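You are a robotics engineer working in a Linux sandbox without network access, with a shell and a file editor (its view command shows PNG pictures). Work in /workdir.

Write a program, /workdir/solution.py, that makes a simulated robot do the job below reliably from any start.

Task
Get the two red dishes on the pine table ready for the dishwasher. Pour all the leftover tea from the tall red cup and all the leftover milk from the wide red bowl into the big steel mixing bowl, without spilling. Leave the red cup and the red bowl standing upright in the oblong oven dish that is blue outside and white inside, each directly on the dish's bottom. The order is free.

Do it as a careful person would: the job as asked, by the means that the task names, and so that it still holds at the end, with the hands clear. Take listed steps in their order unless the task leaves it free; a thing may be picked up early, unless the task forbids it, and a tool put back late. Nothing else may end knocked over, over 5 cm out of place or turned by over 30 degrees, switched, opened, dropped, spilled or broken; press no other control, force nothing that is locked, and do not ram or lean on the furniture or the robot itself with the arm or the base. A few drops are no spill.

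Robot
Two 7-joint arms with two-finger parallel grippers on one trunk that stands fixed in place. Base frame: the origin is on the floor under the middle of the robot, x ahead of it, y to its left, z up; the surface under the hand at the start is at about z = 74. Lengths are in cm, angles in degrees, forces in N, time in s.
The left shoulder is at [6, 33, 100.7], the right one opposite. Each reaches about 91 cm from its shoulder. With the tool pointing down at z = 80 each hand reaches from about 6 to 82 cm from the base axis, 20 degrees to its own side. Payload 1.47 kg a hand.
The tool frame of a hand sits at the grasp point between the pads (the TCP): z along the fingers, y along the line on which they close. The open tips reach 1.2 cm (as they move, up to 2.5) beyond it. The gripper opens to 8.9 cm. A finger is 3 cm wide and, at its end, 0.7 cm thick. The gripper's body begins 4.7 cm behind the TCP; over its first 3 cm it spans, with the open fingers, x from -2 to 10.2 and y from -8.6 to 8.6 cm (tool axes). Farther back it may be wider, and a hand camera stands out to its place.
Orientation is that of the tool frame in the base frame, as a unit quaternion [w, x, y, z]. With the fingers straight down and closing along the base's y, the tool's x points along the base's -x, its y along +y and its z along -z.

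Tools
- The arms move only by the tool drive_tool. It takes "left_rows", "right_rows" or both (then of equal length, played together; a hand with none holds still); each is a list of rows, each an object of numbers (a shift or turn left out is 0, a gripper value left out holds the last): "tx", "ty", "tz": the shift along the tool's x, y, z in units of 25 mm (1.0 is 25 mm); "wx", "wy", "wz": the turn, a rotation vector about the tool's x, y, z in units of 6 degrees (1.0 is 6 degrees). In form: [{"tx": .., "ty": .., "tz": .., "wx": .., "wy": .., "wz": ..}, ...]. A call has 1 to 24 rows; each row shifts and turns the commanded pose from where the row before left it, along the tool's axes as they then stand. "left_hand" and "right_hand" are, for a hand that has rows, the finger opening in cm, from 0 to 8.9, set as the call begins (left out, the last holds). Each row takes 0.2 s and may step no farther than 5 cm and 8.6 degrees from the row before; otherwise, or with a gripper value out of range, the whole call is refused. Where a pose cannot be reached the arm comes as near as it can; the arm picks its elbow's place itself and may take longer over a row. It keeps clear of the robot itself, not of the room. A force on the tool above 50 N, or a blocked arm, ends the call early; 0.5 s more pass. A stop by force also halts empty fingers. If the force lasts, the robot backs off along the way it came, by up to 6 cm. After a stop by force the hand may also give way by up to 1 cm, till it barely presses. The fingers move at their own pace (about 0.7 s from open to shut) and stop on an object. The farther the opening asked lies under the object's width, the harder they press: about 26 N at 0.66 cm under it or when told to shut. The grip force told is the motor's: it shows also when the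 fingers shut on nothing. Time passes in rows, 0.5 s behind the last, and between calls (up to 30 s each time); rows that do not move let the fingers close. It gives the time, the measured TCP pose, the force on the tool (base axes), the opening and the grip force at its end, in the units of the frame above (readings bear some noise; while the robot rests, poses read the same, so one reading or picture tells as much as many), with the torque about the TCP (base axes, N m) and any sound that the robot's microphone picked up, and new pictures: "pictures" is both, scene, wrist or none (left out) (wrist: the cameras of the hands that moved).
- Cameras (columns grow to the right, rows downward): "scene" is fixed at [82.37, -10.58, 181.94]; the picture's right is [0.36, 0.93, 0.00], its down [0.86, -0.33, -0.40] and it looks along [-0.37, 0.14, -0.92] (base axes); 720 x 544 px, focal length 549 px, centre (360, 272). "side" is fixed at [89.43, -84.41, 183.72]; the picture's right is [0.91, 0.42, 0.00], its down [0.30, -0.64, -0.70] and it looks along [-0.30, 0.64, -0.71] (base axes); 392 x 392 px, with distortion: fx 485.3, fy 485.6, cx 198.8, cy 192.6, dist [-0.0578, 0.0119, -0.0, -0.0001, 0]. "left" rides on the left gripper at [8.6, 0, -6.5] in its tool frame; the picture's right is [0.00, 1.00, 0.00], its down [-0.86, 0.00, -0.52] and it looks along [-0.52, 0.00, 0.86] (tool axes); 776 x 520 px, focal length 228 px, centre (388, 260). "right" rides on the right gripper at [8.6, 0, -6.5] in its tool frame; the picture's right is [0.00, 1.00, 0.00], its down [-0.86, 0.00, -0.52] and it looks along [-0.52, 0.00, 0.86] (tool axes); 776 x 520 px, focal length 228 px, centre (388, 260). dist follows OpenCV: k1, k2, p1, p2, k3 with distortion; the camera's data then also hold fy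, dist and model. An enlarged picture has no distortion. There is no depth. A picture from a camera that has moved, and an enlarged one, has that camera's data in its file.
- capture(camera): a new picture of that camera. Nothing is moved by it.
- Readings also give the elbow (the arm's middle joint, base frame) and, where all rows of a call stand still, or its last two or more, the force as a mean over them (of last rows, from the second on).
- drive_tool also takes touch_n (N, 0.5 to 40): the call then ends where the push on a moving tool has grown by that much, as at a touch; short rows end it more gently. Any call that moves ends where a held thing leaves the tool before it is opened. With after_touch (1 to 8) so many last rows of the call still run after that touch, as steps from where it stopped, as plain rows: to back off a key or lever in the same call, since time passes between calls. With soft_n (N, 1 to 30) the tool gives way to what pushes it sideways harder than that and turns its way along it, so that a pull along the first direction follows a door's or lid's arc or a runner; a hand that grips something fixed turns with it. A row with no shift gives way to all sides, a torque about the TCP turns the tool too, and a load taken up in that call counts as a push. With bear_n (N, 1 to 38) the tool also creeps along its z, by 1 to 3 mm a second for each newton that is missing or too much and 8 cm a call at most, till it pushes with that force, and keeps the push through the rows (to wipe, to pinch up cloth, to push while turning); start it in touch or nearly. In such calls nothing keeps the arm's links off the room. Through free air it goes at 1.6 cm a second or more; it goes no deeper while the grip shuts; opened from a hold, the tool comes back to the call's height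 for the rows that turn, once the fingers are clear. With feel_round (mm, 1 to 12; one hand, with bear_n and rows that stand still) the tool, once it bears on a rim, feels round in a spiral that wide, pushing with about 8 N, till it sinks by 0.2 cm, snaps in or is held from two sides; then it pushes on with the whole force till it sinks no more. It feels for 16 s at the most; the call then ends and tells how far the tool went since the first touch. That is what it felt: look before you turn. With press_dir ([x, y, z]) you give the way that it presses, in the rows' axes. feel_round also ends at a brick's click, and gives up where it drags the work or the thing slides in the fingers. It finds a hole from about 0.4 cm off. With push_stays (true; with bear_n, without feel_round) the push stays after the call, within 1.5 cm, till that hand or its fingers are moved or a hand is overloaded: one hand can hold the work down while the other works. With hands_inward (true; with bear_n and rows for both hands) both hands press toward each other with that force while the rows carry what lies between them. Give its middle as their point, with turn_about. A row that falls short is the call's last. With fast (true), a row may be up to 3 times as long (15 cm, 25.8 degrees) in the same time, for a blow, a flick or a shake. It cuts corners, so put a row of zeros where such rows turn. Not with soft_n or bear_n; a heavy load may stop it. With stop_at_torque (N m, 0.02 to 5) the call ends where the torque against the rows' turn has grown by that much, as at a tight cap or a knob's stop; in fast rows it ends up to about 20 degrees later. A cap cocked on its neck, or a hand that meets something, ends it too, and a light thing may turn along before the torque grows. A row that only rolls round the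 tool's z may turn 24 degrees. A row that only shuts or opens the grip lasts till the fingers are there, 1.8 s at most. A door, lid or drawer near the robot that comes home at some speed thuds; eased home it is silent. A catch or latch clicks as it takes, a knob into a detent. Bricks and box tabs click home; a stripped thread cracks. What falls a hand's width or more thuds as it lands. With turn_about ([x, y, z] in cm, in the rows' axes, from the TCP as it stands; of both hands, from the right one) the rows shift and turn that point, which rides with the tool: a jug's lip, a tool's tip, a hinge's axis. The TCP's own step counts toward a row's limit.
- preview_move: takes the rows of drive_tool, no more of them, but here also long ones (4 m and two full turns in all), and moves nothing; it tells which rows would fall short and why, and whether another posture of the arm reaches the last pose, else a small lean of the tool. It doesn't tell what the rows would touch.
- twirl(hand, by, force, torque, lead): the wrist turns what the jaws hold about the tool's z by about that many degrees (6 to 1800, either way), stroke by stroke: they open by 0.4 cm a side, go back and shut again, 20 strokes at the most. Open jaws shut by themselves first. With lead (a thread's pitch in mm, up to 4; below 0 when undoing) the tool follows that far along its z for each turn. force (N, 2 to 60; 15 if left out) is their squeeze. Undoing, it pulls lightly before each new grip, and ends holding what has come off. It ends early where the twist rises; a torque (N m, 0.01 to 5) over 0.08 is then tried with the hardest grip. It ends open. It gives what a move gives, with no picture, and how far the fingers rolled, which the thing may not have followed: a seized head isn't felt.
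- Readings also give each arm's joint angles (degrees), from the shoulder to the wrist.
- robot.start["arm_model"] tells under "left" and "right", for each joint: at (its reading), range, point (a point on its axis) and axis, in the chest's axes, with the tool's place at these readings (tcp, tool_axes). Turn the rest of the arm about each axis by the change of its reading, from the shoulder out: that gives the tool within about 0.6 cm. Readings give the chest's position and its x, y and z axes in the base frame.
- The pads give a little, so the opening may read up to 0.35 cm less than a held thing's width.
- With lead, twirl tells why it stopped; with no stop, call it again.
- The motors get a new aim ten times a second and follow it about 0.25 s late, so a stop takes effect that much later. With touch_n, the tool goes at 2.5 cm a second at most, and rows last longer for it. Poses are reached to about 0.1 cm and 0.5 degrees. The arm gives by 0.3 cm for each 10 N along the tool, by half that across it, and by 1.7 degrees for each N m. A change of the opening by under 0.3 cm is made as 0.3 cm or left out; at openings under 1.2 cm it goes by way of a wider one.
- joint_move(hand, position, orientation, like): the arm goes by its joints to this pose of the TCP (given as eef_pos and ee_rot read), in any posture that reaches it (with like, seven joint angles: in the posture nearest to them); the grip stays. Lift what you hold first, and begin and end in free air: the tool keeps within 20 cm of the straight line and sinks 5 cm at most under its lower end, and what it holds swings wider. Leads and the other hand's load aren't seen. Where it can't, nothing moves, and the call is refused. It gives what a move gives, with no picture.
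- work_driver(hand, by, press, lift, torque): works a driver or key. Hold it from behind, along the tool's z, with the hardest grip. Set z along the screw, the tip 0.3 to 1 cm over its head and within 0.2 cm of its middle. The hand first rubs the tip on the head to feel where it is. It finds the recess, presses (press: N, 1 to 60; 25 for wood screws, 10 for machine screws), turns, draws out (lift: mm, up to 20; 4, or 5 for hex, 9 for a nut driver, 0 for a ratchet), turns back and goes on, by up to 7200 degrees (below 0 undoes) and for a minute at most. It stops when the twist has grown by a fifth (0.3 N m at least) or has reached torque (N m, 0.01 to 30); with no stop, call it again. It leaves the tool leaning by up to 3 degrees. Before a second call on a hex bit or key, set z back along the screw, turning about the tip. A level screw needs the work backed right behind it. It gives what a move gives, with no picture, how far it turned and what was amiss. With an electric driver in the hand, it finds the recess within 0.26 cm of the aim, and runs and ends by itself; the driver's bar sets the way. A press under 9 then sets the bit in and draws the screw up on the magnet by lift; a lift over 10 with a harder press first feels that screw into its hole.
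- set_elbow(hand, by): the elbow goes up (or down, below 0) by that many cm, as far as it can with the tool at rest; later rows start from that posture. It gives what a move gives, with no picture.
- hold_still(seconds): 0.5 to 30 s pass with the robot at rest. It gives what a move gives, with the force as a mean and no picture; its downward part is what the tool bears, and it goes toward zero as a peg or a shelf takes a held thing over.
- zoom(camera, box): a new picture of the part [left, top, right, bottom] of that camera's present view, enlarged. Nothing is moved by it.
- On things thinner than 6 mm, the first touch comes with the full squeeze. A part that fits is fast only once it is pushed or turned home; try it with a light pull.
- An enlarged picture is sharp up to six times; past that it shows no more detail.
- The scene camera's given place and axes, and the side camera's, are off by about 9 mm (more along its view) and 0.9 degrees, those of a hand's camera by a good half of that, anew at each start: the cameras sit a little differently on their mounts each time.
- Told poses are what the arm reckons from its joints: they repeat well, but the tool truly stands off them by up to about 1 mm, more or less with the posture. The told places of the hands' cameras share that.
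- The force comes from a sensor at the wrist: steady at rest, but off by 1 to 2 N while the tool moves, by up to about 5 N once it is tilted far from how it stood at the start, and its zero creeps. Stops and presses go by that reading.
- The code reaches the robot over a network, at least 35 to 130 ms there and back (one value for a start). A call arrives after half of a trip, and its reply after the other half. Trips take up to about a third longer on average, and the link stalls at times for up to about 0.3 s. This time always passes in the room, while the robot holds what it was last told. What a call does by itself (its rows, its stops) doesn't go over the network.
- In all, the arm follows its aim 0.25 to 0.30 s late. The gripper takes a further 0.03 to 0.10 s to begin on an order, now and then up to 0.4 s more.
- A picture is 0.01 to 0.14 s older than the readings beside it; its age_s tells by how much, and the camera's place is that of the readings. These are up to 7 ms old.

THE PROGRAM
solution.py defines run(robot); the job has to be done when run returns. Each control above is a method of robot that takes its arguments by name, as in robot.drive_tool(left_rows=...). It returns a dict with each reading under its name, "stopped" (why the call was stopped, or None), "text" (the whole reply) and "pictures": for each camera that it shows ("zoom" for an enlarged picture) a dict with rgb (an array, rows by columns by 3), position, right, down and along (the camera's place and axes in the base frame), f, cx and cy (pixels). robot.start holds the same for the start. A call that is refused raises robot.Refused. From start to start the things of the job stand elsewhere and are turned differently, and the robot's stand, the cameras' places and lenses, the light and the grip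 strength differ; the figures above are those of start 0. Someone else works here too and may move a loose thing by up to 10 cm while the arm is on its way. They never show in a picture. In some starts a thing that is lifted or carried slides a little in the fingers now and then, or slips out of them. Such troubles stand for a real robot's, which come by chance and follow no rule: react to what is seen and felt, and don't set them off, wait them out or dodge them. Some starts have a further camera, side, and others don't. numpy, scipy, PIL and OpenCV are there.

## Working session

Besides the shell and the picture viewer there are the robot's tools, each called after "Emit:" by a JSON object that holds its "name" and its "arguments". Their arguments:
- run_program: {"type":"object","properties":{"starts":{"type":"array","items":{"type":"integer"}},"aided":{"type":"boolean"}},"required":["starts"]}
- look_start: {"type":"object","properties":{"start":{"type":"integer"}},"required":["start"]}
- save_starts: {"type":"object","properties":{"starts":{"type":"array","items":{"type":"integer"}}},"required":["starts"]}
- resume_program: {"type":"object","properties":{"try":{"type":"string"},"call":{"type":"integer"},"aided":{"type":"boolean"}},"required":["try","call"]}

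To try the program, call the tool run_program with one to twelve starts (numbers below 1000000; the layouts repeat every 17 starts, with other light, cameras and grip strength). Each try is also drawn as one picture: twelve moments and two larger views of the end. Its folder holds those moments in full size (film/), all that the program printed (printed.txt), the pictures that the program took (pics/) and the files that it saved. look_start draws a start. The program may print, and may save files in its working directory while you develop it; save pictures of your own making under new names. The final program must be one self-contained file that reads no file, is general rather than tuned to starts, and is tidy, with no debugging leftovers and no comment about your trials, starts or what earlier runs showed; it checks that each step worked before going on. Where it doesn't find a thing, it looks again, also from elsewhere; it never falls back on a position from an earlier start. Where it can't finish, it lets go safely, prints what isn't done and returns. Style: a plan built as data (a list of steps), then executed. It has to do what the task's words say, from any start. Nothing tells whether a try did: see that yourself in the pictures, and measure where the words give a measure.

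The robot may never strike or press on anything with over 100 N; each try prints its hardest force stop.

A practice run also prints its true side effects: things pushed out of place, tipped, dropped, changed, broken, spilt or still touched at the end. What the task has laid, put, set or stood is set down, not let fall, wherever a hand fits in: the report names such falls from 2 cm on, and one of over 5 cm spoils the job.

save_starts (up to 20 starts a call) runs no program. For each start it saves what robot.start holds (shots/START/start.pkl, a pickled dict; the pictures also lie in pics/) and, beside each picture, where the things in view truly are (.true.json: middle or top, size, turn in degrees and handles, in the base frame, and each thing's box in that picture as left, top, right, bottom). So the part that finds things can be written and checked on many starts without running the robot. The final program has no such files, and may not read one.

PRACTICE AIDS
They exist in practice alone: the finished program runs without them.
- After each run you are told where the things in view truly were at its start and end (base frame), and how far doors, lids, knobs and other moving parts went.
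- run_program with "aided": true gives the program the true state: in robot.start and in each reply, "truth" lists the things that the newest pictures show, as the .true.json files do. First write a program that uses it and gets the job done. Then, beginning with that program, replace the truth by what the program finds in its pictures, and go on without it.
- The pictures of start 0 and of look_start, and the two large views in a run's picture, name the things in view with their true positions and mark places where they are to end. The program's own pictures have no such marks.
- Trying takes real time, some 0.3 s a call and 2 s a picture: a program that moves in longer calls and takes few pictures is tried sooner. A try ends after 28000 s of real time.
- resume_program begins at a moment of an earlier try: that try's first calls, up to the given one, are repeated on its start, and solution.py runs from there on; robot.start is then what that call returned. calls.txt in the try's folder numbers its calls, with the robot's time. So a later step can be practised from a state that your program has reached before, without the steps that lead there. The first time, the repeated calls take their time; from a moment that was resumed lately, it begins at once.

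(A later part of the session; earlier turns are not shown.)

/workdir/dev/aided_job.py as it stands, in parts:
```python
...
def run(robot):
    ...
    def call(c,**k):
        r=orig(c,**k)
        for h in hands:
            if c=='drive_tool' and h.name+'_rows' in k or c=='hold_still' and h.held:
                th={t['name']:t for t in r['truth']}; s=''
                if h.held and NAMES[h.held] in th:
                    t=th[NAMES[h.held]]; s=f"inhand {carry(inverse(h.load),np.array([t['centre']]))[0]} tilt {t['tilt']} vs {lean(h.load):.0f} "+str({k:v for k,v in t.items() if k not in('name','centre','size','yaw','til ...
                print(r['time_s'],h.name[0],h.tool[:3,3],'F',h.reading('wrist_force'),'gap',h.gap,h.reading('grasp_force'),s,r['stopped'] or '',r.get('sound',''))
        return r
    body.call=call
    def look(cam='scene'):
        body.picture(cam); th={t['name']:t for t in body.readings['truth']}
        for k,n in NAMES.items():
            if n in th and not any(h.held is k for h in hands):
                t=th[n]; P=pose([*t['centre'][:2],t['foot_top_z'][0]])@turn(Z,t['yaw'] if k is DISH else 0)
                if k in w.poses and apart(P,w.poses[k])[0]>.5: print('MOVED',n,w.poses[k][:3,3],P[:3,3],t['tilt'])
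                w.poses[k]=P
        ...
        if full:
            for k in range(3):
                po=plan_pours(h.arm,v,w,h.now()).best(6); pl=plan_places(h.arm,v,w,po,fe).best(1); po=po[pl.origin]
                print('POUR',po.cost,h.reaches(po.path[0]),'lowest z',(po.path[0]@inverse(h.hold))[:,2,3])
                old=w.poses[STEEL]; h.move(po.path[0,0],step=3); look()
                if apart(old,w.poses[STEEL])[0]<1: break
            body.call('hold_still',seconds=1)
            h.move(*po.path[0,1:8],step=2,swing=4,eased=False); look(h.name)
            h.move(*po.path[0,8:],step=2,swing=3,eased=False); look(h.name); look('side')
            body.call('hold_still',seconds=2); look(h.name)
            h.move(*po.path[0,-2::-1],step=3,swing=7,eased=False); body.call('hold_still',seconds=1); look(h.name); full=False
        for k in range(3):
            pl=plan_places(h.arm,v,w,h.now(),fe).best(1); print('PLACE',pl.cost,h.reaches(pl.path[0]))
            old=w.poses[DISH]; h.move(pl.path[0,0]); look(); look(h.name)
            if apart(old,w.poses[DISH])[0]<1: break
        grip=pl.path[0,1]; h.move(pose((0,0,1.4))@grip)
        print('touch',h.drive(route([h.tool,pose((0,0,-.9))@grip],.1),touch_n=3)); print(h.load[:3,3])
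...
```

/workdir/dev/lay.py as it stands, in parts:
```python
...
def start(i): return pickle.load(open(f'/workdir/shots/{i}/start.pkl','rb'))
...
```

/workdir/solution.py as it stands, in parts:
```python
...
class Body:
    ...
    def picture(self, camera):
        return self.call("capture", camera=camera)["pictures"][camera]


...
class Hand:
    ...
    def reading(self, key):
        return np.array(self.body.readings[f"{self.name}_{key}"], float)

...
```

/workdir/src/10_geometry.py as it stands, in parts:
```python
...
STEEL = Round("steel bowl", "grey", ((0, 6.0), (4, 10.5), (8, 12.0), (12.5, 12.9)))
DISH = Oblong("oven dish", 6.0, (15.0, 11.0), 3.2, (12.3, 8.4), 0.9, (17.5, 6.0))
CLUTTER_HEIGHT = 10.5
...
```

View /workdir/pics/v.png

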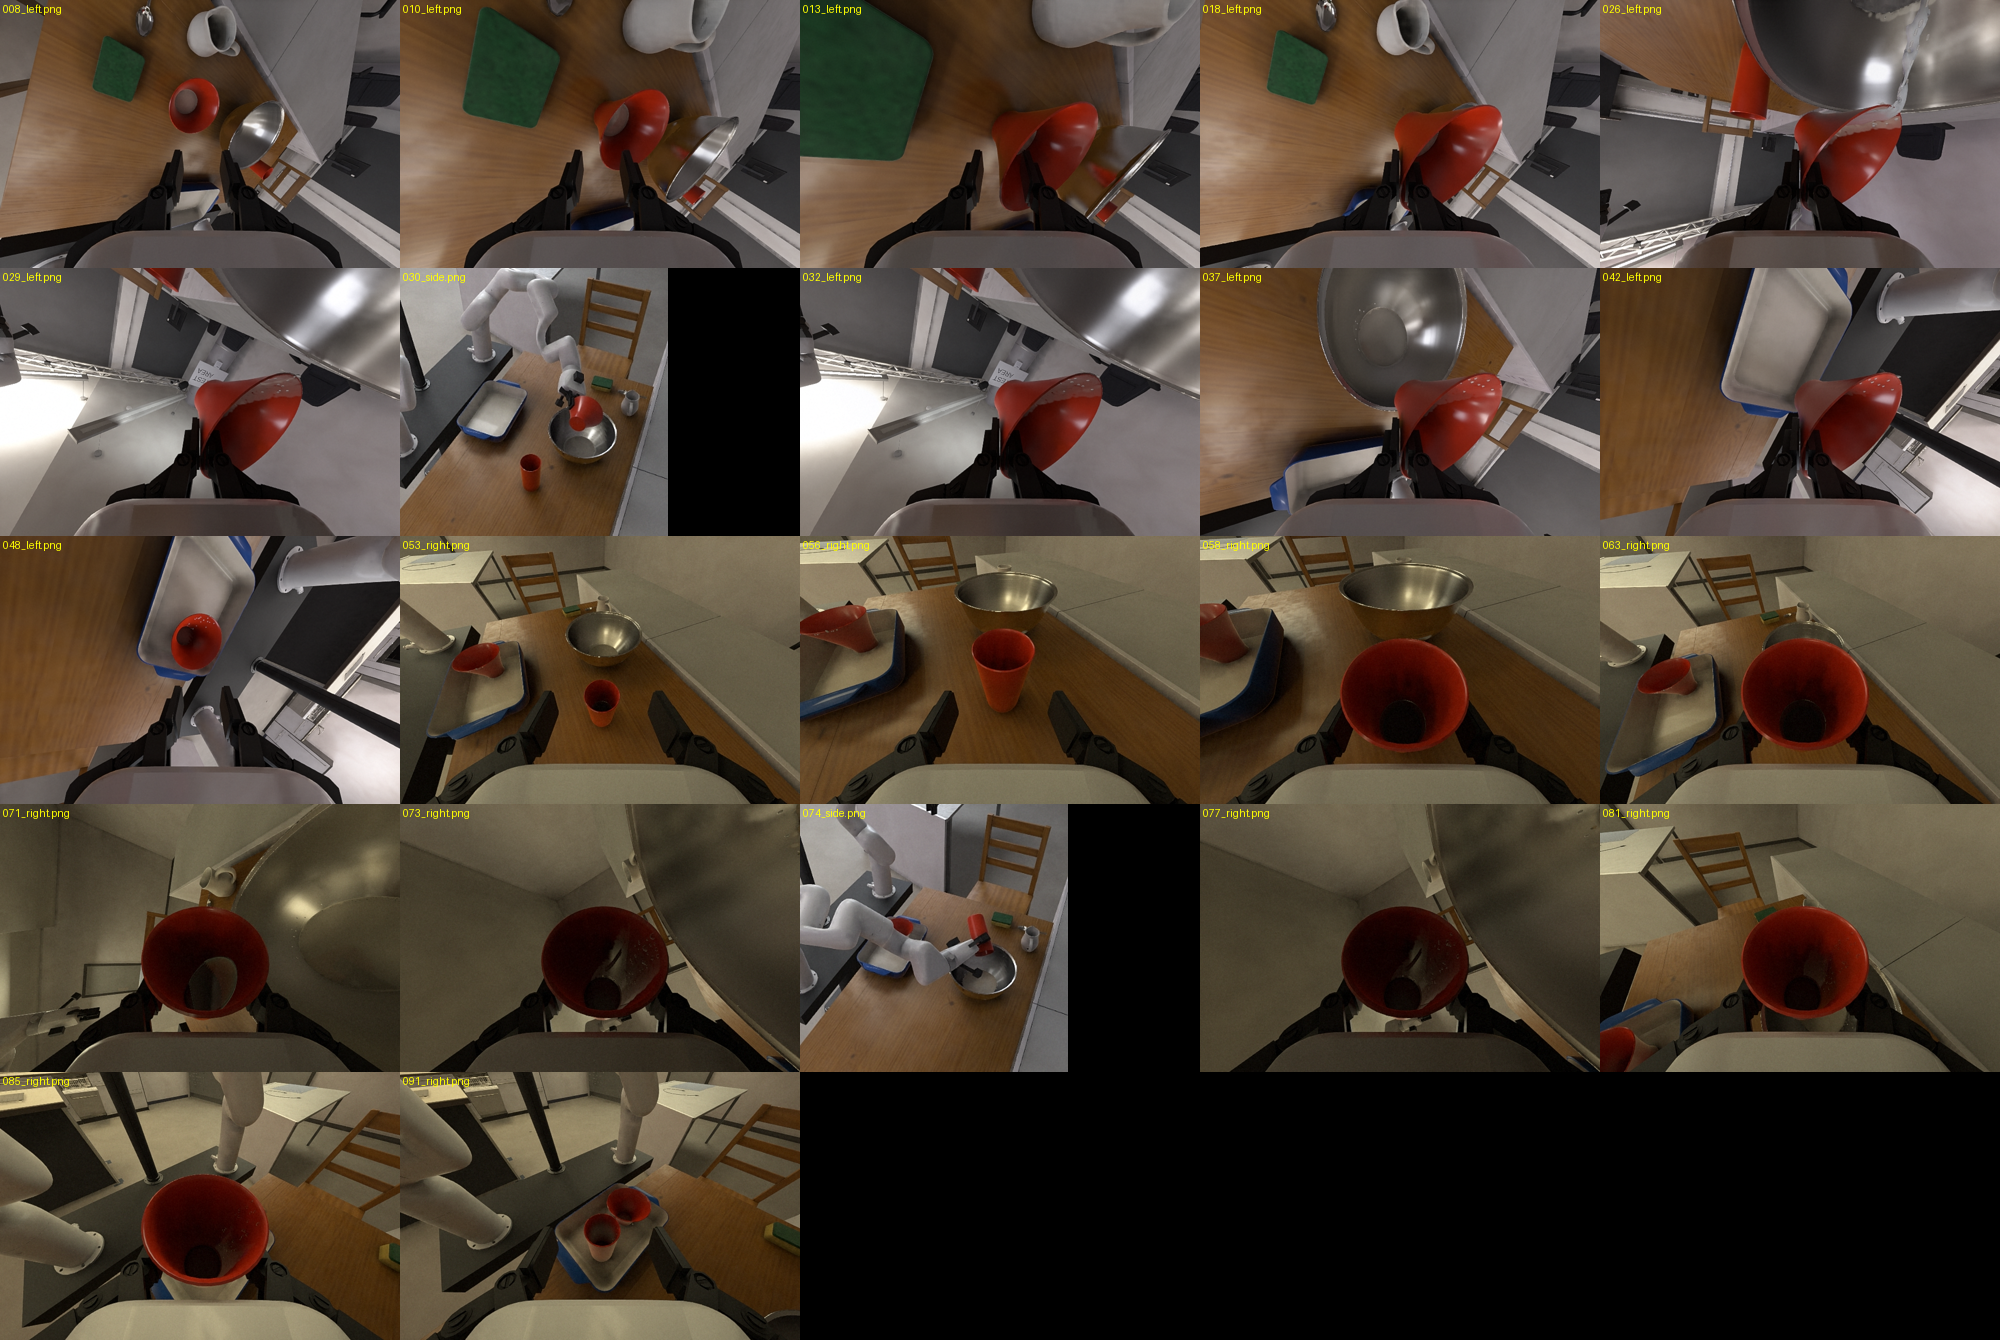

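View /workdir/runs/004_start0/film.png

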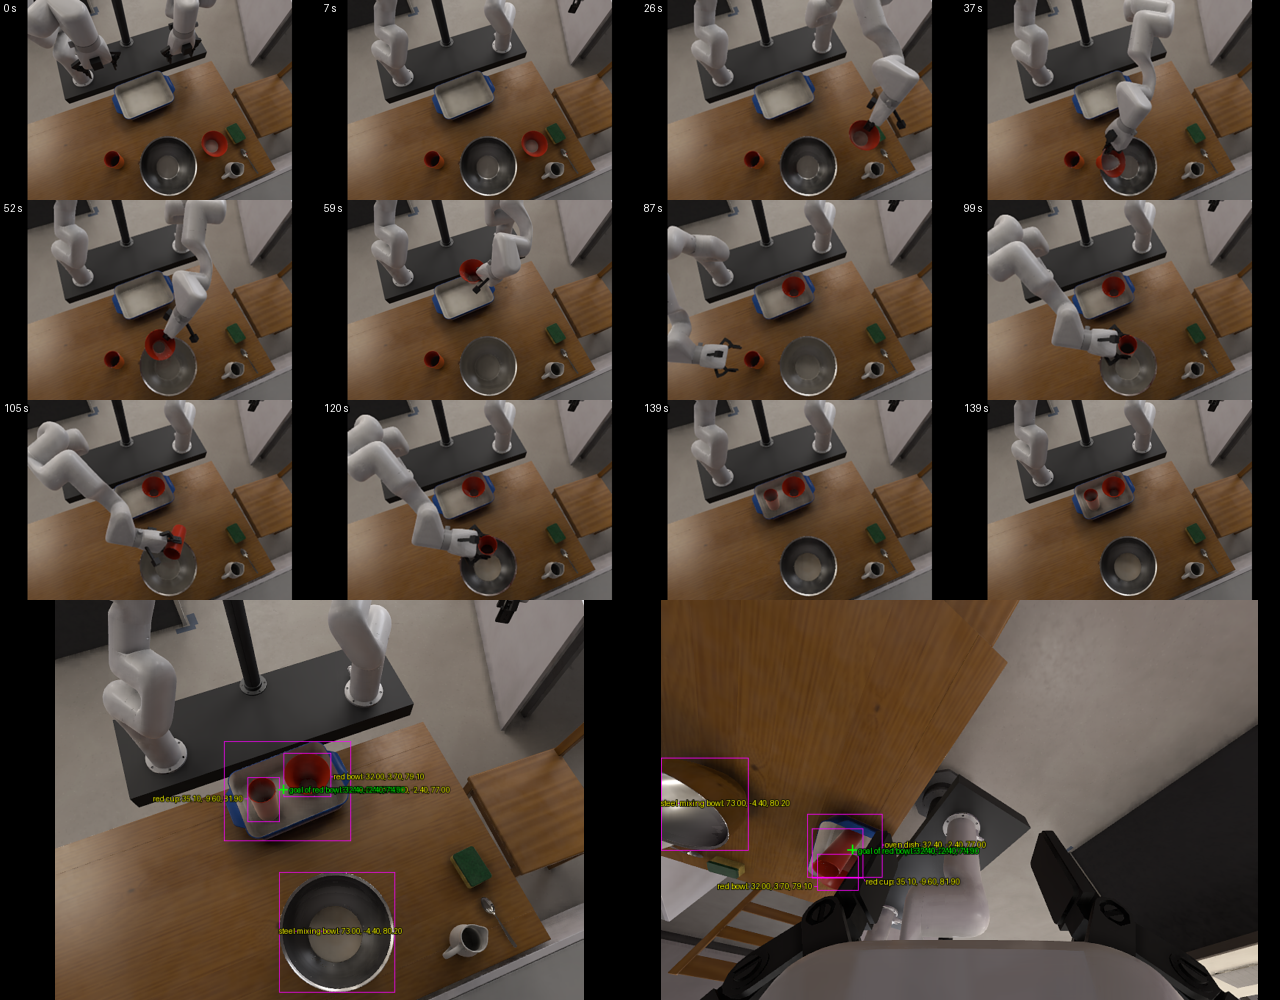

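```bash
cd /workdir; df -h . | tail -1; python3 - <<'E'
p='src/10_geometry.py'; s=open(p).read()
s=s.replace("(12.3, 8.4), 0.9,","(12.3, 8.4), 0.6,")
open(p,'w').write(s)
p='dev/aided_job.py'; s=open(p).read()
s=s.replace("    def look(cam='scene'):\n        body.picture(cam);","    meta=[]\n    def look(cam='scene'):\n        if cam not in robot.start['pictures']: return\n        body.picture(cam); import pickle; meta.append(dict(cam=cam,truth=body.readings['truth'],t=body.readings['time_s'],hands={h.name:(h.tool,h.held and h.held.name,h.hold,h.gap,h.reading('joint angles')) for h in hands})); pickle.dump((meta,{k:v for k,v in robot.start.items() if k!='pictures'}),open('meta.pkl','wb'));")
s=s.replace("step=2,swing=3,eased=False); look(h.name); look('side')","step=2,swing=3,eased=False)")
s=s.replace("r['stopped'] or ''","(r['stopped'] or '')[:110]")
s=s.replace("        return r\n    body.call=call","        if 'sound' in r.get('text','') or 'heard' in r.get('text',''): print('SOUND',[k for k in r if k not in robot.start],r['text'][-200:])\n        return r\n    body.call=call")
open(p,'w').write(s)
E
cat src/10_* src/20_* src/40_* dev/aided_job.py > solution.py
```

```text
/dev/vda        252G  1.5G   80G   2% /
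```

Emit:
{"name": "run_program", "arguments": {"starts": [1,2,3,4,5,6,7,8], "aided": true}}

```text
start 1: the program crashed; ended at 126 s after 65 calls; force stops 0; side effects: mixing bowl was pushed out of place; red cup is still touched; picture: runs/005_start1/film.png
truly, at the start (base frame, cm): red cup middle [36.9, -24.9, 81.3], turned -83.0 degrees; steel mixing bowl middle [72.0, -5.5, 80.2], turned -131.0 degrees; oven dish middle [34.2, 20.5, 77.0], turned -94.0 degrees; red bowl middle [60.1, 22.9, 78.5], turned -7.0 degrees
truly, at the end (base frame, cm): red cup middle [36.0, 13.5, 81.9], turned -64.0 degrees; steel mixing bowl middle [81.4, -10.9, 80.2], turned -126.0 degrees; oven dish middle [34.2, 20.5, 77.0], turned -94.0 degrees; red bowl middle [34.4, 27.6, 79.1], turned 8.0 degrees; sponge middle [65.5, 36.1, 75.6]
e, as far along as the tool got
[34.7  26.96 74.81]
69.0 r [32.26 22.   82.39] F [0.  0.1 0. ] gap 4.0 0.0   
72.0 r [ 31.18  19.42 100.02] F [0.1 0.3 0. ] gap 4.0 0.0   
PICK red cup right [4.27 4.35 4.36] [ -27.71    3.65   -2.79  123.73   43.24  107.27 -144.22]
[ -25.4    3.5   -5.4  123.9   43.4  107.3 -144.5]
82.5 r [ 38.67 -31.79 100.04] F [-0.1  0.1  0. ] gap 8.89 0.0   
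84.7 r [ 38.7  -31.77  87.42] F [-0.1  0.   0.3] gap 8.89 0.1   
86.8 r [ 37.1  -25.45  84.03] F [-0.1 -0.1  0.3] gap 8.89 0.0   
88.9 r [ 37.1  -25.48  84.05] F [-0.7 -0.1  0.1] gap 6.93 28.0   
91.7 r [ 37.06 -25.54 101.  ] F [-0.2  0.3 -1.4] gap 7.0 28.1 inhand [0.04 0.2  3.8 ] tilt 2 vs 0 {}  
93.3 r [ 37.06 -25.53 100.98] F [-0.2  0.2 -1.4] gap 7.0 27.8 inhand [0.02 0.19 3.82] tilt 2 vs 0 {}  
POUR [2.05] True lowest z [91.   88.5  88.99 89.47 89.91 90.3  90.64 90.9  91.2  93.51 95.77 97.87 99.73]
98.5 r [ 66.9   -5.01 101.1 ] F [-0.2  0.3 -1.4] gap 7.0 28.1 inhand [0.07 0.22 3.8 ] tilt 2 vs 0 {}  
100.2 r [ 66.89  -5.04 101.07] F [-0.1  0.3 -1.5] gap 7.0 28.2 inhand [0.1  0.22 3.83] tilt 2 vs 0 {}  
105.0 r [66.11 -1.05 95.65] F [-0.1  0.  -1.5] gap 7.0 27.5 inhand [0.02 0.25 3.83] tilt 64 vs 63 {}  
109.7 r [69.06 -2.66 95.66] F [-0.2  0.2 -0.6] gap 7.04 28.1 inhand [ 0.29 -0.01  3.89] tilt 114 vs 115 {}  
112.4 r [69.08 -2.68 95.66] F [-0.2  0.3 -0.6] gap 7.04 28.0 inhand [ 0.3  -0.    3.86] tilt 114 vs 115 {}  
117.8 r [ 66.87  -4.91 100.95] F [-0.2  0.2 -0.9] gap 7.04 27.9 inhand [ 0.32 -0.06  3.95] tilt 2 vs 0 {}  
119.4 r [ 66.84  -4.88 100.95] F [ 0.   0.1 -0.5] gap 7.04 27.8 inhand [ 0.26 -0.01  3.95] tilt 2 vs 0 {}  
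MOVED steel mixing bowl [71.9 -5.6 74. ] [ 81.4 -10.9  74. ] 0
PLACE [0.81] True
123.5 r [ 36.4   12.54 100.98] F [-0.3  0.  -0.4] gap 7.04 27.7 inhand [0.27 0.03 3.92] tilt 2 vs 0 {}  
125.8 r [36.31 12.89 86.98] F [-3.9  0.1 21.9] gap 6.95 28.0 inhand [0.03 0.05 4.91] tilt 0 vs 1 {}  
Traceback (most recent call last):
  File "solution.py", line 661, in run
    grip=pl.path[0,1]; h.move(pose((0,0,1.4))@grip)
                       ~~~~~~^^^^^^^^^^^^^^^^^^^^^^
  File "solution.py", line 571, in move
    raise Trouble(f"the {self.name} hand was stopped: {stopped}")
<run_path>.Trouble: the right hand was stopped: short by 1.1 cm and 1 degrees

start 2: the program ran to its end; ended at 135 s after 71 calls; force stops 0; side effects: none; picture: runs/005_start2/film.png
truly, at the start (base frame, cm): red cup middle [49.7, -21.7, 81.3], turned 5.0 degrees; steel mixing bowl middle [74.0, -27.0, 80.2], turned -110.0 degrees; oven dish middle [31.8, 3.7, 77.0], turned -100.0 degrees; red bowl middle [62.0, 6.4, 78.5], turned 9.0 degrees
truly, at the end (base frame, cm): red cup middle [32.9, -4.0, 81.9], turned 63.0 degrees; steel mixing bowl middle [74.0, -27.0, 80.2], turned -110.0 degrees; oven dish middle [31.8, 3.7, 77.0], turned -100.0 degrees; red bowl middle [33.3, 11.5, 79.1], turned 38.0 degrees
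e tool changed by as much as was asked; the commanded pose now lies on the row's line, as far along as the tool got
[32.93 10.06 75.77]
66.9 r [35.5   5.23 83.36] F [0.  0.2 0.1] gap 4.0 0.2   
69.9 r [ 36.82   2.64 100.02] F [ 0.1  0.1 -0.1] gap 4.0 0.1   
PICK red cup right [3.55 3.61 3.64] [ -21.96    8.65   -1.85  119.02   58.76   93.68 -133.34]
[ -17.8    8.7   -6.2  119.    59.1   94.2 -133.9]
80.9 r [ 49.62 -28.78 100.01] F [ 0.4 -0.1 -0.2] gap 8.86 0.0   
83.0 r [ 49.57 -28.81  87.44] F [ 0.5 -0.4  0.4] gap 8.86 0.0   
85.2 r [ 49.66 -22.3   84.07] F [ 1.  -0.3  0.2] gap 8.86 0.2   
87.0 r [ 49.69 -22.3   84.07] F [ 0.3 -0.4  0.1] gap 6.91 27.5   
89.8 r [ 49.74 -22.3  100.99] F [ 0.4 -0.2 -2. ] gap 6.91 27.8 inhand [0.   0.05 7.21] tilt 0 vs 0 {}  
91.4 r [ 49.74 -22.28 100.96] F [ 0.3 -0.6 -2.1] gap 6.91 28.0 inhand [-0.02  0.05  7.24] tilt 0 vs 0 {}  
POUR [1.85] True lowest z [91.   88.5  88.99 89.47 89.91 90.3  90.64 90.9  91.2  93.51 95.77 97.87 99.73]
95.1 r [ 69.18 -24.91 100.95] F [ 0.4 -0.2 -1.6] gap 6.91 28.0 inhand [-0.01 -0.02  7.25] tilt 0 vs 0 {}  
96.8 r [ 69.16 -24.92 100.95] F [ 0.5 -0.1 -1.5] gap 6.91 27.8 inhand [ 0.02 -0.02  7.25] tilt 0 vs 0 {}  
101.4 r [ 69.86 -21.01  95.73] F [ 0.4 -0.4 -1.6] gap 6.91 28.1 inhand [-0.04 -0.02  7.24] tilt 63 vs 62 {}  
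106.1 r [ 72.01 -23.35  95.57] F [ 0.5 -0.2 -0.6] gap 6.91 26.5 inhand [-0.   -0.03  7.2 ] tilt 115 vs 115 {}  
108.7 r [ 72.01 -23.37  95.55] F [ 0.6 -0.1 -0.7] gap 6.91 26.6 inhand [-0.04  0.02  7.26] tilt 115 vs 115 {}  
114.2 r [ 69.21 -24.88 100.97] F [ 0.6 -0.3 -0.3] gap 6.91 26.5 inhand [0.02 0.05 7.23] tilt 0 vs 0 {}  
115.7 r [ 69.2  -24.86 101.02] F [ 0.4 -0.3 -0.6] gap 6.91 26.6 inhand [0.01 0.03 7.28] tilt 0 vs 0 {}  
PLACE [1.12] True
121.0 r [ 33.45  -4.3  100.84] F [ 0.5  0.  -0.7] gap 6.91 26.8 inhand [0.04 0.05 7.26] tilt 0 vs 0 {}  
123.3 r [33.45 -4.29 86.03] F [ 0.2 -0.1 -1. ] gap 6.91 27.3 inhand [-0.07  0.    7.27] tilt 0 vs 0 {}  
127.1 r [33.41 -4.31 84.66] F [ 0.2 -0.4  0.4] gap 6.91 26.3 inhand [-0.01  0.02  7.24] tilt 0 vs 0 {} stopped in row 16 (right hand): the force on the tool changed by as much as was asked; the commanded pose now  
touch stopped in row 16 (right hand): the force on the tool changed by as much as was asked; the commanded pose now lies on the row's line, as far along as the tool got
[32.9  -3.97 74.66]
128.3 r [33.41 -4.31 84.66] F [ 0.3 -0.3  0. ] gap 8.89 0.0   
131.6 r [ 38.83  -7.77 100.05] F [ 0.6 -0.2 -0.4] gap 8.89 0.2

start 3: the program crashed; ended at 131 s after 62 calls; force stops 0; side effects: red cup is still touched; picture: runs/005_start3/film.png
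truly, at the start (base frame, cm): red cup middle [34.1, -40.5, 81.3], turned 22.0 degrees; steel mixing bowl middle [71.5, -26.6, 80.2], turned -74.0 degrees; oven dish middle [34.5, 7.9, 77.0], turned 161.0 degrees; red bowl middle [63.2, 0.8, 78.5], turned 91.0 degrees
truly, at the end (base frame, cm): red cup middle [31.6, 6.5, 98.5], turned 93.0 degrees; steel mixing bowl middle [71.5, -26.6, 80.2], turned -74.0 degrees; oven dish middle [34.5, 7.9, 77.0], turned 161.0 degrees; red bowl middle [40.8, 5.8, 79.1], turned 79.0 degrees
ose now  
touch stopped in row 20 (right hand): the force on the tool changed by as much as was asked; the commanded pose now lies on the row's line, as far along as the tool got
[40.5   5.77 74.44]
74.4 r [35.15  6.88 82.03] F [ 0.  -0.4  0.4] gap 4.0 0.0   
77.6 r [ 32.42   7.45 100.05] F [ 0.2 -0.3  0.2] gap 4.0 0.1   
PICK red cup right [6.32 6.34 6.36] [ 37.44 -11.12   3.16 140.27 -46.06 102.99 142.41]
[ 34.  -11.3   6.5 140.5 -45.9 102.5 142.2]
90.2 r [ 34.08 -33.38 100.02] F [-0.2 -0.2  0. ] gap 8.88 0.1   
92.2 r [ 34.08 -33.41  87.48] F [ 0.  -0.4  0.3] gap 8.88 0.2   
94.3 r [ 34.03 -39.89  83.98] F [ 0.  -0.4  0.1] gap 8.88 0.3   
96.1 r [ 34.06 -39.86  83.99] F [-0.1 -0.6  0.1] gap 6.92 26.8   
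98.8 r [ 34.07 -39.81 101.04] F [-0.1 -0.3 -1.5] gap 6.92 27.1 inhand [0.08 0.03 7.36] tilt 0 vs 0 {}  
100.4 r [ 34.07 -39.81 101.01] F [-0.2 -0.4 -1.5] gap 6.92 26.5 inhand [0.08 0.04 7.29] tilt 0 vs 0 {}  
POUR [2.01] True lowest z [91.   88.5  88.99 89.47 89.91 90.3  90.64 90.9  91.2  93.51 95.77 97.87 99.73]
105.6 r [ 67.11 -29.63 101.08] F [ 0.  -0.6 -0.9] gap 6.92 27.3 inhand [0.1  0.03 7.32] tilt 0 vs 0 {}  
107.2 r [ 67.11 -29.59 101.07] F [-0.5 -0.4 -1.2] gap 6.92 27.3 inhand [ 0.12 -0.    7.33] tilt 0 vs 0 {}  
111.8 r [ 68.48 -33.26  95.67] F [-0.4 -0.6 -1.3] gap 6.92 26.7 inhand [ 0.09 -0.04  7.28] tilt 62 vs 63 {}  
116.4 r [ 70.24 -30.56  95.62] F [ 0.  -0.6 -0.4] gap 6.92 25.6 inhand [0.15 0.   7.26] tilt 115 vs 115 {}  
119.0 r [ 70.24 -30.54  95.63] F [-0.3 -0.7 -0.1] gap 6.92 25.7 inhand [0.16 0.01 7.25] tilt 115 vs 115 {}  
124.4 r [ 67.22 -29.56 101.05] F [-0.3 -0.6 -0.1] gap 6.92 25.9 inhand [ 0.12 -0.04  7.35] tilt 1 vs 0 {}  
126.0 r [ 67.21 -29.57 101.02] F [-0.2 -0.8 -0.2] gap 6.92 25.7 inhand [ 0.12 -0.03  7.38] tilt 0 vs 0 {}  
PLACE [2.58] False
131.1 r [ 30.89   6.75 101.12] F [-0.1 -0.1 -0.1] gap 6.92 25.5 inhand [ 0.15 -0.    7.38] tilt 0 vs 0 {}  
Traceback (most recent call last):
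  File "solution.py", line 659, in run
    old=w.poses[DISH]; h.move(pl.path[0,0]); look(); look(h.name)
                       ~~~~~~^^^^^^^^^^^^^^
  File "solution.py", line 571, in move
    raise Trouble(f"the {self.name} hand was stopped: {stopped}")
<run_path>.Trouble: the right hand was stopped: short by 4.5 cm and 2 degrees

start 4: the program ran to its end; ended at 135 s after 71 calls; force stops 0; side effects: none; picture: runs/005_start4/film.png
truly, at the start (base frame, cm): red cup middle [55.3, -42.8, 81.3], turned -134.0 degrees; steel mixing bowl middle [70.0, -19.7, 80.2], turned 180.0 degrees; oven dish middle [36.9, 1.1, 77.0], turned -76.0 degrees; red bowl middle [63.5, 3.1, 78.5], turned 102.0 degrees
truly, at the end (base frame, cm): red cup middle [38.9, -5.9, 81.9], turned -105.0 degrees; steel mixing bowl middle [70.0, -19.7, 80.2], turned 180.0 degrees; oven dish middle [36.9, 1.1, 77.0], turned -76.0 degrees; red bowl middle [38.0, 7.9, 79.1], turned 107.0 degrees
by as much as was asked; the commanded pose now lies on the row's line, as far along as the tool got
[37.77  7.96 74.45]
71.4 r [32.37  8.69 82.05] F [-0.6 -0.3 -0.1] gap 4.0 0.2   
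74.6 r [ 29.41   9.13 100.01] F [-0.3 -0.3 -0.5] gap 4.0 0.1   
PICK red cup right [3.64 3.65 3.68] [ -44.4    15.78   -1.45  109.92   61.23   92.15 -130.15]
[ -43.    15.7   -3.1  109.9   61.6   92.5 -130.5]
82.5 r [ 52.15 -49.18 100.01] F [-1.4  0.9 -0.8] gap 8.88 0.1   
84.7 r [ 52.09 -49.15  87.51] F [-1.3  1.  -0.6] gap 8.88 0.0   
86.8 r [ 55.08 -43.34  83.98] F [-1.7  0.7 -0.9] gap 8.88 0.0   
88.4 r [ 55.04 -43.33  83.97] F [-1.5  0.9 -1.1] gap 6.92 27.7   
91.2 r [ 55.   -43.38 101.  ] F [-1.2  0.9 -2.7] gap 6.92 27.4 inhand [-0.07  0.01  7.3 ] tilt 0 vs 1 {}  
92.8 r [ 54.99 -43.36 100.97] F [-1.3  0.9 -2.6] gap 6.92 27.7 inhand [-0.08 -0.01  7.33] tilt 0 vs 1 {}  
POUR [1.85] True lowest z [91.   88.5  88.99 89.47 89.91 90.3  90.64 90.9  91.2  93.51 95.77 97.87 99.73]
97.0 r [ 64.91 -18.14 101.17] F [-1.4  0.5 -2.5] gap 6.92 27.8 inhand [-0.02 -0.03  7.33] tilt 1 vs 0 {}  
98.7 r [ 64.92 -18.15 101.14] F [-1.4  0.6 -2.5] gap 6.92 27.7 inhand [-0.02 -0.02  7.26] tilt 1 vs 0 {}  
103.3 r [ 65.11 -14.27  95.59] F [-1.5  0.7 -2.3] gap 6.92 28.5 inhand [-0.05 -0.03  7.29] tilt 62 vs 63 {}  
108.1 r [ 67.65 -16.28  95.66] F [-1.7  0.8 -1.6] gap 6.92 27.0 inhand [ 0.02 -0.03  7.36] tilt 114 vs 115 {}  
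110.7 r [ 67.65 -16.27  95.68] F [-1.7  1.  -1.7] gap 6.92 26.1 inhand [ 0.02 -0.05  7.38] tilt 114 vs 115 {}  
116.0 r [ 64.98 -18.15 101.02] F [-1.3  0.8 -1.4] gap 6.85 24.9 inhand [-0.12 -0.05  7.28] tilt 1 vs 0 {}  
117.6 r [ 64.98 -18.13 101.01] F [-1.4  0.8 -1.3] gap 6.85 25.2 inhand [-0.13 -0.04  7.29] tilt 1 vs 0 {}  
PLACE [1.35] True
121.1 r [ 38.73  -6.67 101.15] F [-0.9  1.5 -1.1] gap 6.85 25.2 inhand [-0.13 -0.06  7.35] tilt 1 vs 0 {}  
123.3 r [38.81 -6.54 85.94] F [-0.8  1.7 -0.9] gap 6.85 25.1 inhand [-0.17 -0.07  7.36] tilt 2 vs 0 {}  
127.0 r [38.78 -6.5  84.66] F [-1.   1.6 -0.1] gap 6.85 25.0 inhand [-0.13 -0.09  7.34] tilt 2 vs 0 {} stopped in row 15 (right hand): the force on the tool changed by as much as was asked; the commanded pose now  
touch stopped in row 15 (right hand): the force on the tool changed by as much as was asked; the commanded pose now lies on the row's line, as far along as the tool got
[38.71 -5.83 74.66]
128.5 r [38.78 -6.51 84.66] F [-0.9  1.6 -0.4] gap 8.83 0.0   
131.7 r [ 39.92 -12.73 100.03] F [-1.1  1.4 -0.7] gap 8.83 0.1

start 5: the program ran to its end; ended at 136 s after 71 calls; force stops 0; side effects: none; picture: runs/005_start5/film.png
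truly, at the start (base frame, cm): red cup middle [64.6, -40.9, 81.3], turned -50.0 degrees; steel mixing bowl middle [70.0, -18.4, 80.2], turned -180.0 degrees; oven dish middle [27.9, 0.6, 77.0], turned 92.0 degrees; red bowl middle [56.7, 7.9, 78.5], turned -175.0 degrees
truly, at the end (base frame, cm): red cup middle [30.6, -6.6, 81.9], turned 44.0 degrees; steel mixing bowl middle [70.0, -18.4, 80.2], turned -180.0 degrees; oven dish middle [27.9, 0.6, 77.0], turned 92.0 degrees; red bowl middle [26.9, 7.4, 79.1], turned -137.0 degrees
 4 vs 0 {}  
68.6 r [30.64  2.37 82.74] F [0.1 0.2 0.3] gap 0.55 26.5 inhand [0.64 0.32 4.07] tilt 4 vs 0 {} stopped in row 11 (right hand): the force on the tool changed by as much as was asked; the commanded pose now  
touch stopped in row 11 (right hand): the force on the tool changed by as much as was asked; the commanded pose now lies on the row's line, as far along as the tool got
[27.82  7.03 75.13]
70.0 r [30.64  2.37 82.74] F [0.2 0.4 0.1] gap 4.0 0.0   
73.0 r [ 32.17  -0.05 100.02] F [0.5 0.4 0.1] gap 4.0 0.0   
PICK red cup right [3.55 3.55 3.57] [ -35.66   15.51   -0.57  111.29   73.     75.99 -124.41]
[ -32.5   15.5   -4.1  111.3   73.8   76.7 -124.5]
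80.7 r [ 60.28 -46.54 100.03] F [-0.2  0.4  0.4] gap 8.88 0.0   
82.8 r [ 60.23 -46.55  87.4 ] F [0.  0.4 0.4] gap 8.88 0.0   
84.8 r [ 64.23 -41.34  84.06] F [-0.1  0.3  0.4] gap 8.88 0.1   
86.6 r [ 64.2  -41.36  84.05] F [-0.2 -0.1  0.6] gap 6.81 27.5   
89.4 r [ 64.23 -41.28 101.05] F [-0.2  0.5 -1. ] gap 6.81 27.4 inhand [ 0.   -0.01  7.25] tilt 0 vs 0 {}  
91.0 r [ 64.2  -41.29 101.03] F [-0.2  0.5 -1. ] gap 6.81 27.6 inhand [ 0.03 -0.03  7.27] tilt 0 vs 0 {}  
POUR [1.73] True lowest z [91.   88.5  88.99 89.47 89.91 90.3  90.64 90.9  91.2  93.51 95.77 97.87 99.73]
94.6 r [ 64.85 -16.9  100.89] F [ 0.   0.2 -1.2] gap 6.72 26.6 inhand [ 0.07 -0.06  8.01] tilt 1 vs 0 {}  
96.3 r [ 64.86 -16.95 100.89] F [ 0.   0.1 -1.1] gap 6.72 25.9 inhand [ 0.11 -0.02  7.91] tilt 1 vs 0 {}  
100.9 r [ 65.05 -13.12  95.7 ] F [ 0.1  0.3 -1. ] gap 6.72 26.3 inhand [ 0.09 -0.03  8.  ] tilt 63 vs 63 {}  
105.6 r [ 67.61 -14.96  95.64] F [0.1 0.2 0.1] gap 6.72 25.2 inhand [ 0.22 -0.04  8.13] tilt 114 vs 115 {}  
108.1 r [ 67.62 -15.01  95.63] F [-0.1  0.5  0.1] gap 6.72 25.3 inhand [ 0.23 -0.05  8.08] tilt 114 vs 115 {}  
113.4 r [ 64.89 -16.92 100.96] F [ 0.   0.2 -0.3] gap 6.72 25.5 inhand [ 0.21 -0.03  8.14] tilt 1 vs 0 {}  
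115.0 r [ 64.91 -16.9  101.01] F [-0.2  0.  -0.3] gap 6.72 25.0 inhand [ 0.17 -0.03  8.09] tilt 1 vs 0 {}  
PLACE [1.41] True
119.8 r [ 31.13  -7.05 100.92] F [ 0.7  0.6 -0.5] gap 6.67 24.9 inhand [-0.05 -0.06  8.38] tilt 2 vs 0 {}  
122.0 r [31.2  -7.02 85.97] F [ 0.8  0.8 -0.3] gap 6.67 24.9 inhand [0.   0.   8.43] tilt 2 vs 0 {}  
127.3 r [31.11 -7.   83.72] F [ 0.6  0.7 -0.1] gap 6.67 24.6 inhand [-0.09 -0.02  8.38] tilt 2 vs 0 {}  
touch None
[30.64 -6.64 73.72]
128.5 r [31.11 -6.99 83.72] F [0.8 0.7 0.5] gap 8.88 0.1   
131.8 r [ 36.59 -10.42 100.04] F [0.7 0.9 0.1] gap 8.88 0.0

start 6: the program ran to its end; ended at 143 s after 71 calls; force stops 0; side effects: none; picture: runs/005_start6/film.png
truly, at the start (base frame, cm): red cup middle [58.7, -26.8, 81.3], turned -173.0 degrees; steel mixing bowl middle [69.3, -6.6, 80.2], turned -7.0 degrees; oven dish middle [30.5, -4.4, 77.0], turned -90.0 degrees; red bowl middle [46.9, 23.8, 78.5], turned -44.0 degrees
truly, at the end (base frame, cm): red cup middle [32.8, -11.8, 81.9], turned -93.0 degrees; steel mixing bowl middle [69.3, -6.6, 80.2], turned -7.0 degrees; oven dish middle [30.5, -4.4, 77.0], turned -90.0 degrees; red bowl middle [29.7, 2.7, 79.1], turned -6.0 degrees
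on the tool changed by as much as was asked; the commanded pose now lies on the row's line, as far along as the tool got
[30.59  1.84 75.98]
73.3 r [34.42 -1.96 83.62] F [ 0.3  0.  -0.2] gap 4.0 0.0   
76.4 r [36.54 -4.09 99.98] F [ 0.3 -0.1 -0.2] gap 4.0 0.1   
PICK red cup right [3.99 4.06 4.06] [ -25.12    6.58   -0.61  122.68   71.26   78.14 -127.78]
[ -24.6    6.4   -1.1  122.7   71.1   78.1 -127.6]
88.2 r [ 55.87 -33.32 100.  ] F [ 0.1 -0.2 -0.8] gap 8.88 0.1   
90.4 r [ 55.96 -33.32  87.44] F [ 0.2 -0.4 -0.5] gap 8.88 0.0   
92.6 r [ 58.46 -27.31  84.08] F [ 0.1 -0.4 -0.9] gap 8.88 0.1   
94.2 r [ 58.43 -27.32  84.12] F [ 0.3 -0.4 -0.7] gap 6.91 27.5   
97.1 r [ 58.49 -27.37 101.02] F [-0.3 -0.6 -2.1] gap 6.91 28.4 inhand [-0.    0.05  7.18] tilt 0 vs 0 {}  
98.7 r [ 58.49 -27.36 101.  ] F [-0.4 -0.6 -2. ] gap 6.91 27.8 inhand [-0.01  0.05  7.2 ] tilt 0 vs 0 {}  
POUR [1.74] True lowest z [91.   88.5  88.99 89.47 89.91 90.3  90.64 90.9  91.2  93.51 95.77 97.87 99.73]
102.7 r [ 64.05  -6.05 101.08] F [ 0.2 -0.3 -2.4] gap 6.91 28.5 inhand [-0.01  0.01  7.22] tilt 1 vs 0 {}  
104.6 r [ 64.05  -6.06 101.04] F [ 0.2 -0.3 -2.5] gap 6.91 27.7 inhand [0.   0.02 7.16] tilt 1 vs 0 {}  
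109.2 r [63.43 -2.16 95.68] F [ 0.1 -0.4 -1.9] gap 6.88 26.0 inhand [0.01 0.06 7.2 ] tilt 63 vs 62 {}  
114.1 r [66.35 -3.74 95.64] F [ 0.3 -0.4 -1.6] gap 6.88 25.4 inhand [0.02 0.03 7.21] tilt 115 vs 115 {}  
116.7 r [66.37 -3.75 95.63] F [ 0.4  0.1 -1.3] gap 6.88 26.0 inhand [0.   0.03 7.18] tilt 115 vs 115 {}  
122.1 r [ 64.02  -6.06 101.  ] F [ 0.  -1.  -1.6] gap 6.88 25.7 inhand [ 0.01 -0.01  7.2 ] tilt 0 vs 1 {}  
123.8 r [ 64.02  -6.01 100.96] F [ 0.1 -0.6 -1.5] gap 6.88 25.8 inhand [0.05 0.02 7.24] tilt 0 vs 0 {}  
PLACE [1.8] True
128.0 r [ 33.49 -12.16 101.06] F [ 0.4  0.  -0.8] gap 6.8 23.6 inhand [0.02 0.06 7.24] tilt 1 vs 0 {}  
130.4 r [ 33.42 -12.12  85.98] F [ 0.2  0.3 -1.1] gap 6.8 23.1 inhand [-0.08  0.04  7.22] tilt 1 vs 0 {}  
134.1 r [ 33.32 -12.04  84.75] F [ 0.5  0.  -0.2] gap 6.8 23.6 inhand [-0.07  0.02  7.15] tilt 1 vs 0 {} stopped in row 15 (right hand): the force on the tool changed by as much as was asked; the commanded pose now  
touch stopped in row 15 (right hand): the force on the tool changed by as much as was asked; the commanded pose now lies on the row's line, as far along as the tool got
[ 32.83 -11.62  74.75]
135.4 r [ 33.32 -12.04  84.75] F [ 0.4  0.1 -0.4] gap 8.88 0.1   
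138.7 r [ 38.14 -16.24 100.03] F [ 0.3  0.  -0.2] gap 8.88 0.1

start 7: the program ran to its end; ended at 140 s after 71 calls; force stops 0; side effects: none; picture: runs/005_start7/film.png
truly, at the start (base frame, cm): red cup middle [50.1, -16.7, 81.3], turned -104.0 degrees; steel mixing bowl middle [77.4, -23.9, 80.2], turned -106.0 degrees; oven dish middle [32.1, -8.5, 77.0], turned 88.0 degrees; red bowl middle [62.7, 5.9, 78.5], turned 178.0 degrees
truly, at the end (base frame, cm): red cup middle [34.3, -15.8, 81.9], turned -69.0 degrees; steel mixing bowl middle [77.4, -23.9, 80.2], turned -106.0 degrees; oven dish middle [32.1, -8.5, 77.0], turned 88.0 degrees; red bowl middle [31.9, -1.9, 79.1], turned -130.0 degrees
ged by as much as was asked; the commanded pose now lies on the row's line, as far along as the tool got
[32.31 -2.11 74.42]
69.5 r [35.78 -6.29 81.99] F [ 0.3 -0.1 -0.2] gap 4.0 0.1   
72.7 r [ 37.52  -8.56 100.05] F [ 0.2 -0.1 -0.1] gap 4.0 0.1   
PICK red cup right [4.51 4.57 4.59] [ -14.93   11.18   -1.71  115.84   59.73   93.07 -132.22]
[ -14.    11.1   -2.6  115.9   59.9   93.  -132.3]
84.7 r [ 50.77 -23.72 100.03] F [ 0.3 -0.3  0.5] gap 8.84 0.0   
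86.8 r [ 50.69 -23.81  87.41] F [ 0.4 -0.5  0.8] gap 8.84 0.1   
89.8 r [ 50.17 -17.34  84.1 ] F [ 0.1 -0.3  0.7] gap 8.84 0.1   
92.1 r [ 50.16 -17.34  84.12] F [ 0.6 -0.7  0.7] gap 6.89 28.3   
94.9 r [ 50.16 -17.34 100.97] F [ 0.3 -0.3 -1. ] gap 6.89 28.1 inhand [ 0.15 -0.03  7.23] tilt 0 vs 0 {}  
96.5 r [ 50.16 -17.33 100.94] F [ 0.3 -0.4 -1.1] gap 6.89 27.6 inhand [ 0.14 -0.02  7.26] tilt 0 vs 0 {}  
POUR [1.85] True lowest z [91.   88.5  88.99 89.47 89.91 90.3  90.64 90.9  91.2  93.51 95.77 97.87 99.73]
100.3 r [ 72.48 -21.96 101.07] F [ 0.4 -0.3 -0.3] gap 6.89 28.5 inhand [ 0.14 -0.01  7.22] tilt 0 vs 0 {}  
102.0 r [ 72.48 -21.98 101.03] F [ 0.5 -0.3 -0.4] gap 6.89 28.4 inhand [0.17 0.01 7.27] tilt 0 vs 0 {}  
106.6 r [ 72.95 -18.16  95.68] F [ 0.5 -0.2 -0.3] gap 6.89 27.5 inhand [ 0.13 -0.02  7.21] tilt 62 vs 62 {}  
111.3 r [ 75.3  -20.28  95.64] F [ 0.7 -0.4  1.2] gap 6.89 26.8 inhand [ 0.13 -0.07  7.23] tilt 115 vs 115 {}  
113.9 r [ 75.29 -20.29  95.64] F [ 0.5 -0.3  1.1] gap 6.89 26.9 inhand [ 0.14 -0.07  7.23] tilt 115 vs 115 {}  
119.3 r [ 72.54 -21.95 100.88] F [0.7 0.1 0.6] gap 6.89 26.8 inhand [0.12 0.03 7.22] tilt 0 vs 0 {}  
120.8 r [ 72.54 -21.94 101.02] F [0.5 0.  0.7] gap 6.89 26.6 inhand [0.12 0.02 7.18] tilt 0 vs 0 {}  
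PLACE [2.13] True
125.3 r [ 34.75 -16.32 100.81] F [ 0.5 -0.3 -0.4] gap 6.89 26.4 inhand [0.1  0.01 7.19] tilt 0 vs 0 {}  
127.6 r [ 34.67 -16.29  85.95] F [ 0.  -0.3 -0.3] gap 6.89 26.8 inhand [ 0.15 -0.04  7.25] tilt 0 vs 0 {}  
131.5 r [ 34.79 -16.37  84.69] F [-0.1 -0.4  0.7] gap 6.89 26.7 inhand [ 0.16 -0.01  7.21] tilt 0 vs 0 {} stopped in row 17 (right hand): the force on the tool changed by as much as was asked; the commanded pose now  
touch stopped in row 17 (right hand): the force on the tool changed by as much as was asked; the commanded pose now lies on the row's line, as far along as the tool got
[ 34.39 -15.95  74.69]
133.0 r [ 34.79 -16.37  84.69] F [ 0.  -0.2  0.3] gap 8.87 0.1   
136.2 r [ 39.   -21.36  99.98] F [ 0.2 -0.4  0.1] gap 8.87 0.0

start 8: the program ran to its end; ended at 144 s after 71 calls; force stops 0; side effects: none; picture: runs/005_start8/film.png
truly, at the start (base frame, cm): red cup middle [32.3, -17.7, 81.3], turned -41.0 degrees; steel mixing bowl middle [81.1, -20.8, 80.2], turned -178.0 degrees; oven dish middle [34.1, 15.3, 77.0], turned 103.0 degrees; red bowl middle [66.0, 20.7, 78.5], turned -4.0 degrees
truly, at the end (base frame, cm): red cup middle [38.2, 8.7, 81.9], turned -22.0 degrees; steel mixing bowl middle [81.1, -20.8, 80.2], turned -178.0 degrees; oven dish middle [34.1, 15.3, 77.0], turned 103.0 degrees; red bowl middle [32.3, 22.3, 79.1], turned 59.0 degrees
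 7 (right hand): the force on the tool changed by as much as was asked; the commanded pose now lies on the row's line, as far along as the tool got
[32.78 21.56 75.55]
72.2 r [35.76 17.   83.12] F [0.5 0.2 0.1] gap 4.0 0.1   
75.2 r [ 37.46  14.6  100.  ] F [ 0.5  0.1 -0.2] gap 4.0 0.1   
PICK red cup right [4.54 4.62 4.63] [ -13.59    1.8    -2.87  125.85   41.98  107.8  -145.25]
[  -6.     1.7  -10.6  125.9   42.2  107.9 -145.1]
86.4 r [ 35.88 -23.81 100.05] F [ 0.6  0.4 -0.2] gap 8.88 0.1   
88.6 r [ 35.87 -23.81  87.45] F [0.7 0.6 0.1] gap 8.88 0.1   
90.7 r [ 32.66 -18.26  83.98] F [0.9 0.4 0.1] gap 8.88 0.0   
92.6 r [ 32.71 -18.23  83.98] F [0.8 0.1 0. ] gap 6.88 27.8   
95.4 r [ 32.69 -18.28 101.07] F [ 0.9  0.5 -1.4] gap 6.88 28.0 inhand [0.11 0.05 7.33] tilt 0 vs 0 {}  
97.0 r [ 32.67 -18.25 101.01] F [ 0.8  0.3 -1.4] gap 6.88 28.1 inhand [0.16 0.   7.39] tilt 0 vs 0 {}  
POUR [2.09] True lowest z [91.   88.5  88.99 89.47 89.91 90.3  90.64 90.9  91.2  93.51 95.77 97.87 99.73]
103.1 r [ 76.13 -19.2  100.93] F [ 1.1  0.8 -2.2] gap 6.8 24.9 inhand [0.17 0.03 7.37] tilt 1 vs 0 {}  
104.8 r [ 76.12 -19.23 100.92] F [ 0.9  0.8 -2.3] gap 6.8 25.2 inhand [0.2  0.04 7.38] tilt 1 vs 0 {}  
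109.4 r [ 76.51 -15.14  95.7 ] F [ 0.8  0.7 -2.3] gap 6.8 25.1 inhand [0.18 0.03 7.29] tilt 63 vs 63 {}  
114.2 r [ 78.89 -17.25  95.64] F [ 1.3  1.  -1.6] gap 6.8 24.1 inhand [ 0.19 -0.01  7.28] tilt 116 vs 115 {}  
116.8 r [ 78.88 -17.25  95.64] F [ 1.3  1.  -1.5] gap 6.8 24.1 inhand [ 0.2  -0.    7.28] tilt 116 vs 115 {}  
122.3 r [ 76.11 -19.01 101.07] F [ 1.2  1.  -1.3] gap 6.8 24.0 inhand [0.18 0.04 7.33] tilt 0 vs 0 {}  
123.9 r [ 76.12 -19.04 101.01] F [ 1.   0.8 -1.2] gap 6.8 24.7 inhand [0.19 0.06 7.29] tilt 0 vs 0 {}  
PLACE [0.89] True
129.1 r [ 38.58   8.31 100.96] F [ 0.6  0.1 -0.4] gap 6.72 23.0 inhand [-0.19  0.01  7.74] tilt 1 vs 0 {}  
131.4 r [38.52  8.36 85.95] F [ 0.9  0.2 -0.2] gap 6.72 23.2 inhand [-0.13  0.    7.75] tilt 1 vs 0 {}  
136.2 r [38.65  8.28 84.2 ] F [0.9 0.1 0.6] gap 6.72 23.2 inhand [-0.21 -0.03  7.8 ] tilt 1 vs 0 {} stopped in row 21 (right hand): the force on the tool changed by as much as was asked; the commanded pose now  
touch stopped in row 21 (right hand): the force on the tool changed by as much as was asked; the commanded pose now lies on the row's line, as far along as the tool got
[38.2   8.76 74.2 ]
137.7 r [38.65  8.28 84.2 ] F [0.9 0.2 0.2] gap 8.84 0.1   
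140.9 r [ 42.92   3.53 100.08] F [0.7 0.2 0.1] gap 8.84 0.1
```

```bash
cd /workdir; grep -E "MOVED|SLIP|SOUND|Error" runs/*/printed.txt | cut -c1-220
```

```text
runs/005_start1/printed.txt:MOVED steel mixing bowl [71.9 -5.6 74. ] [ 81.4 -10.9  74. ] 0
```

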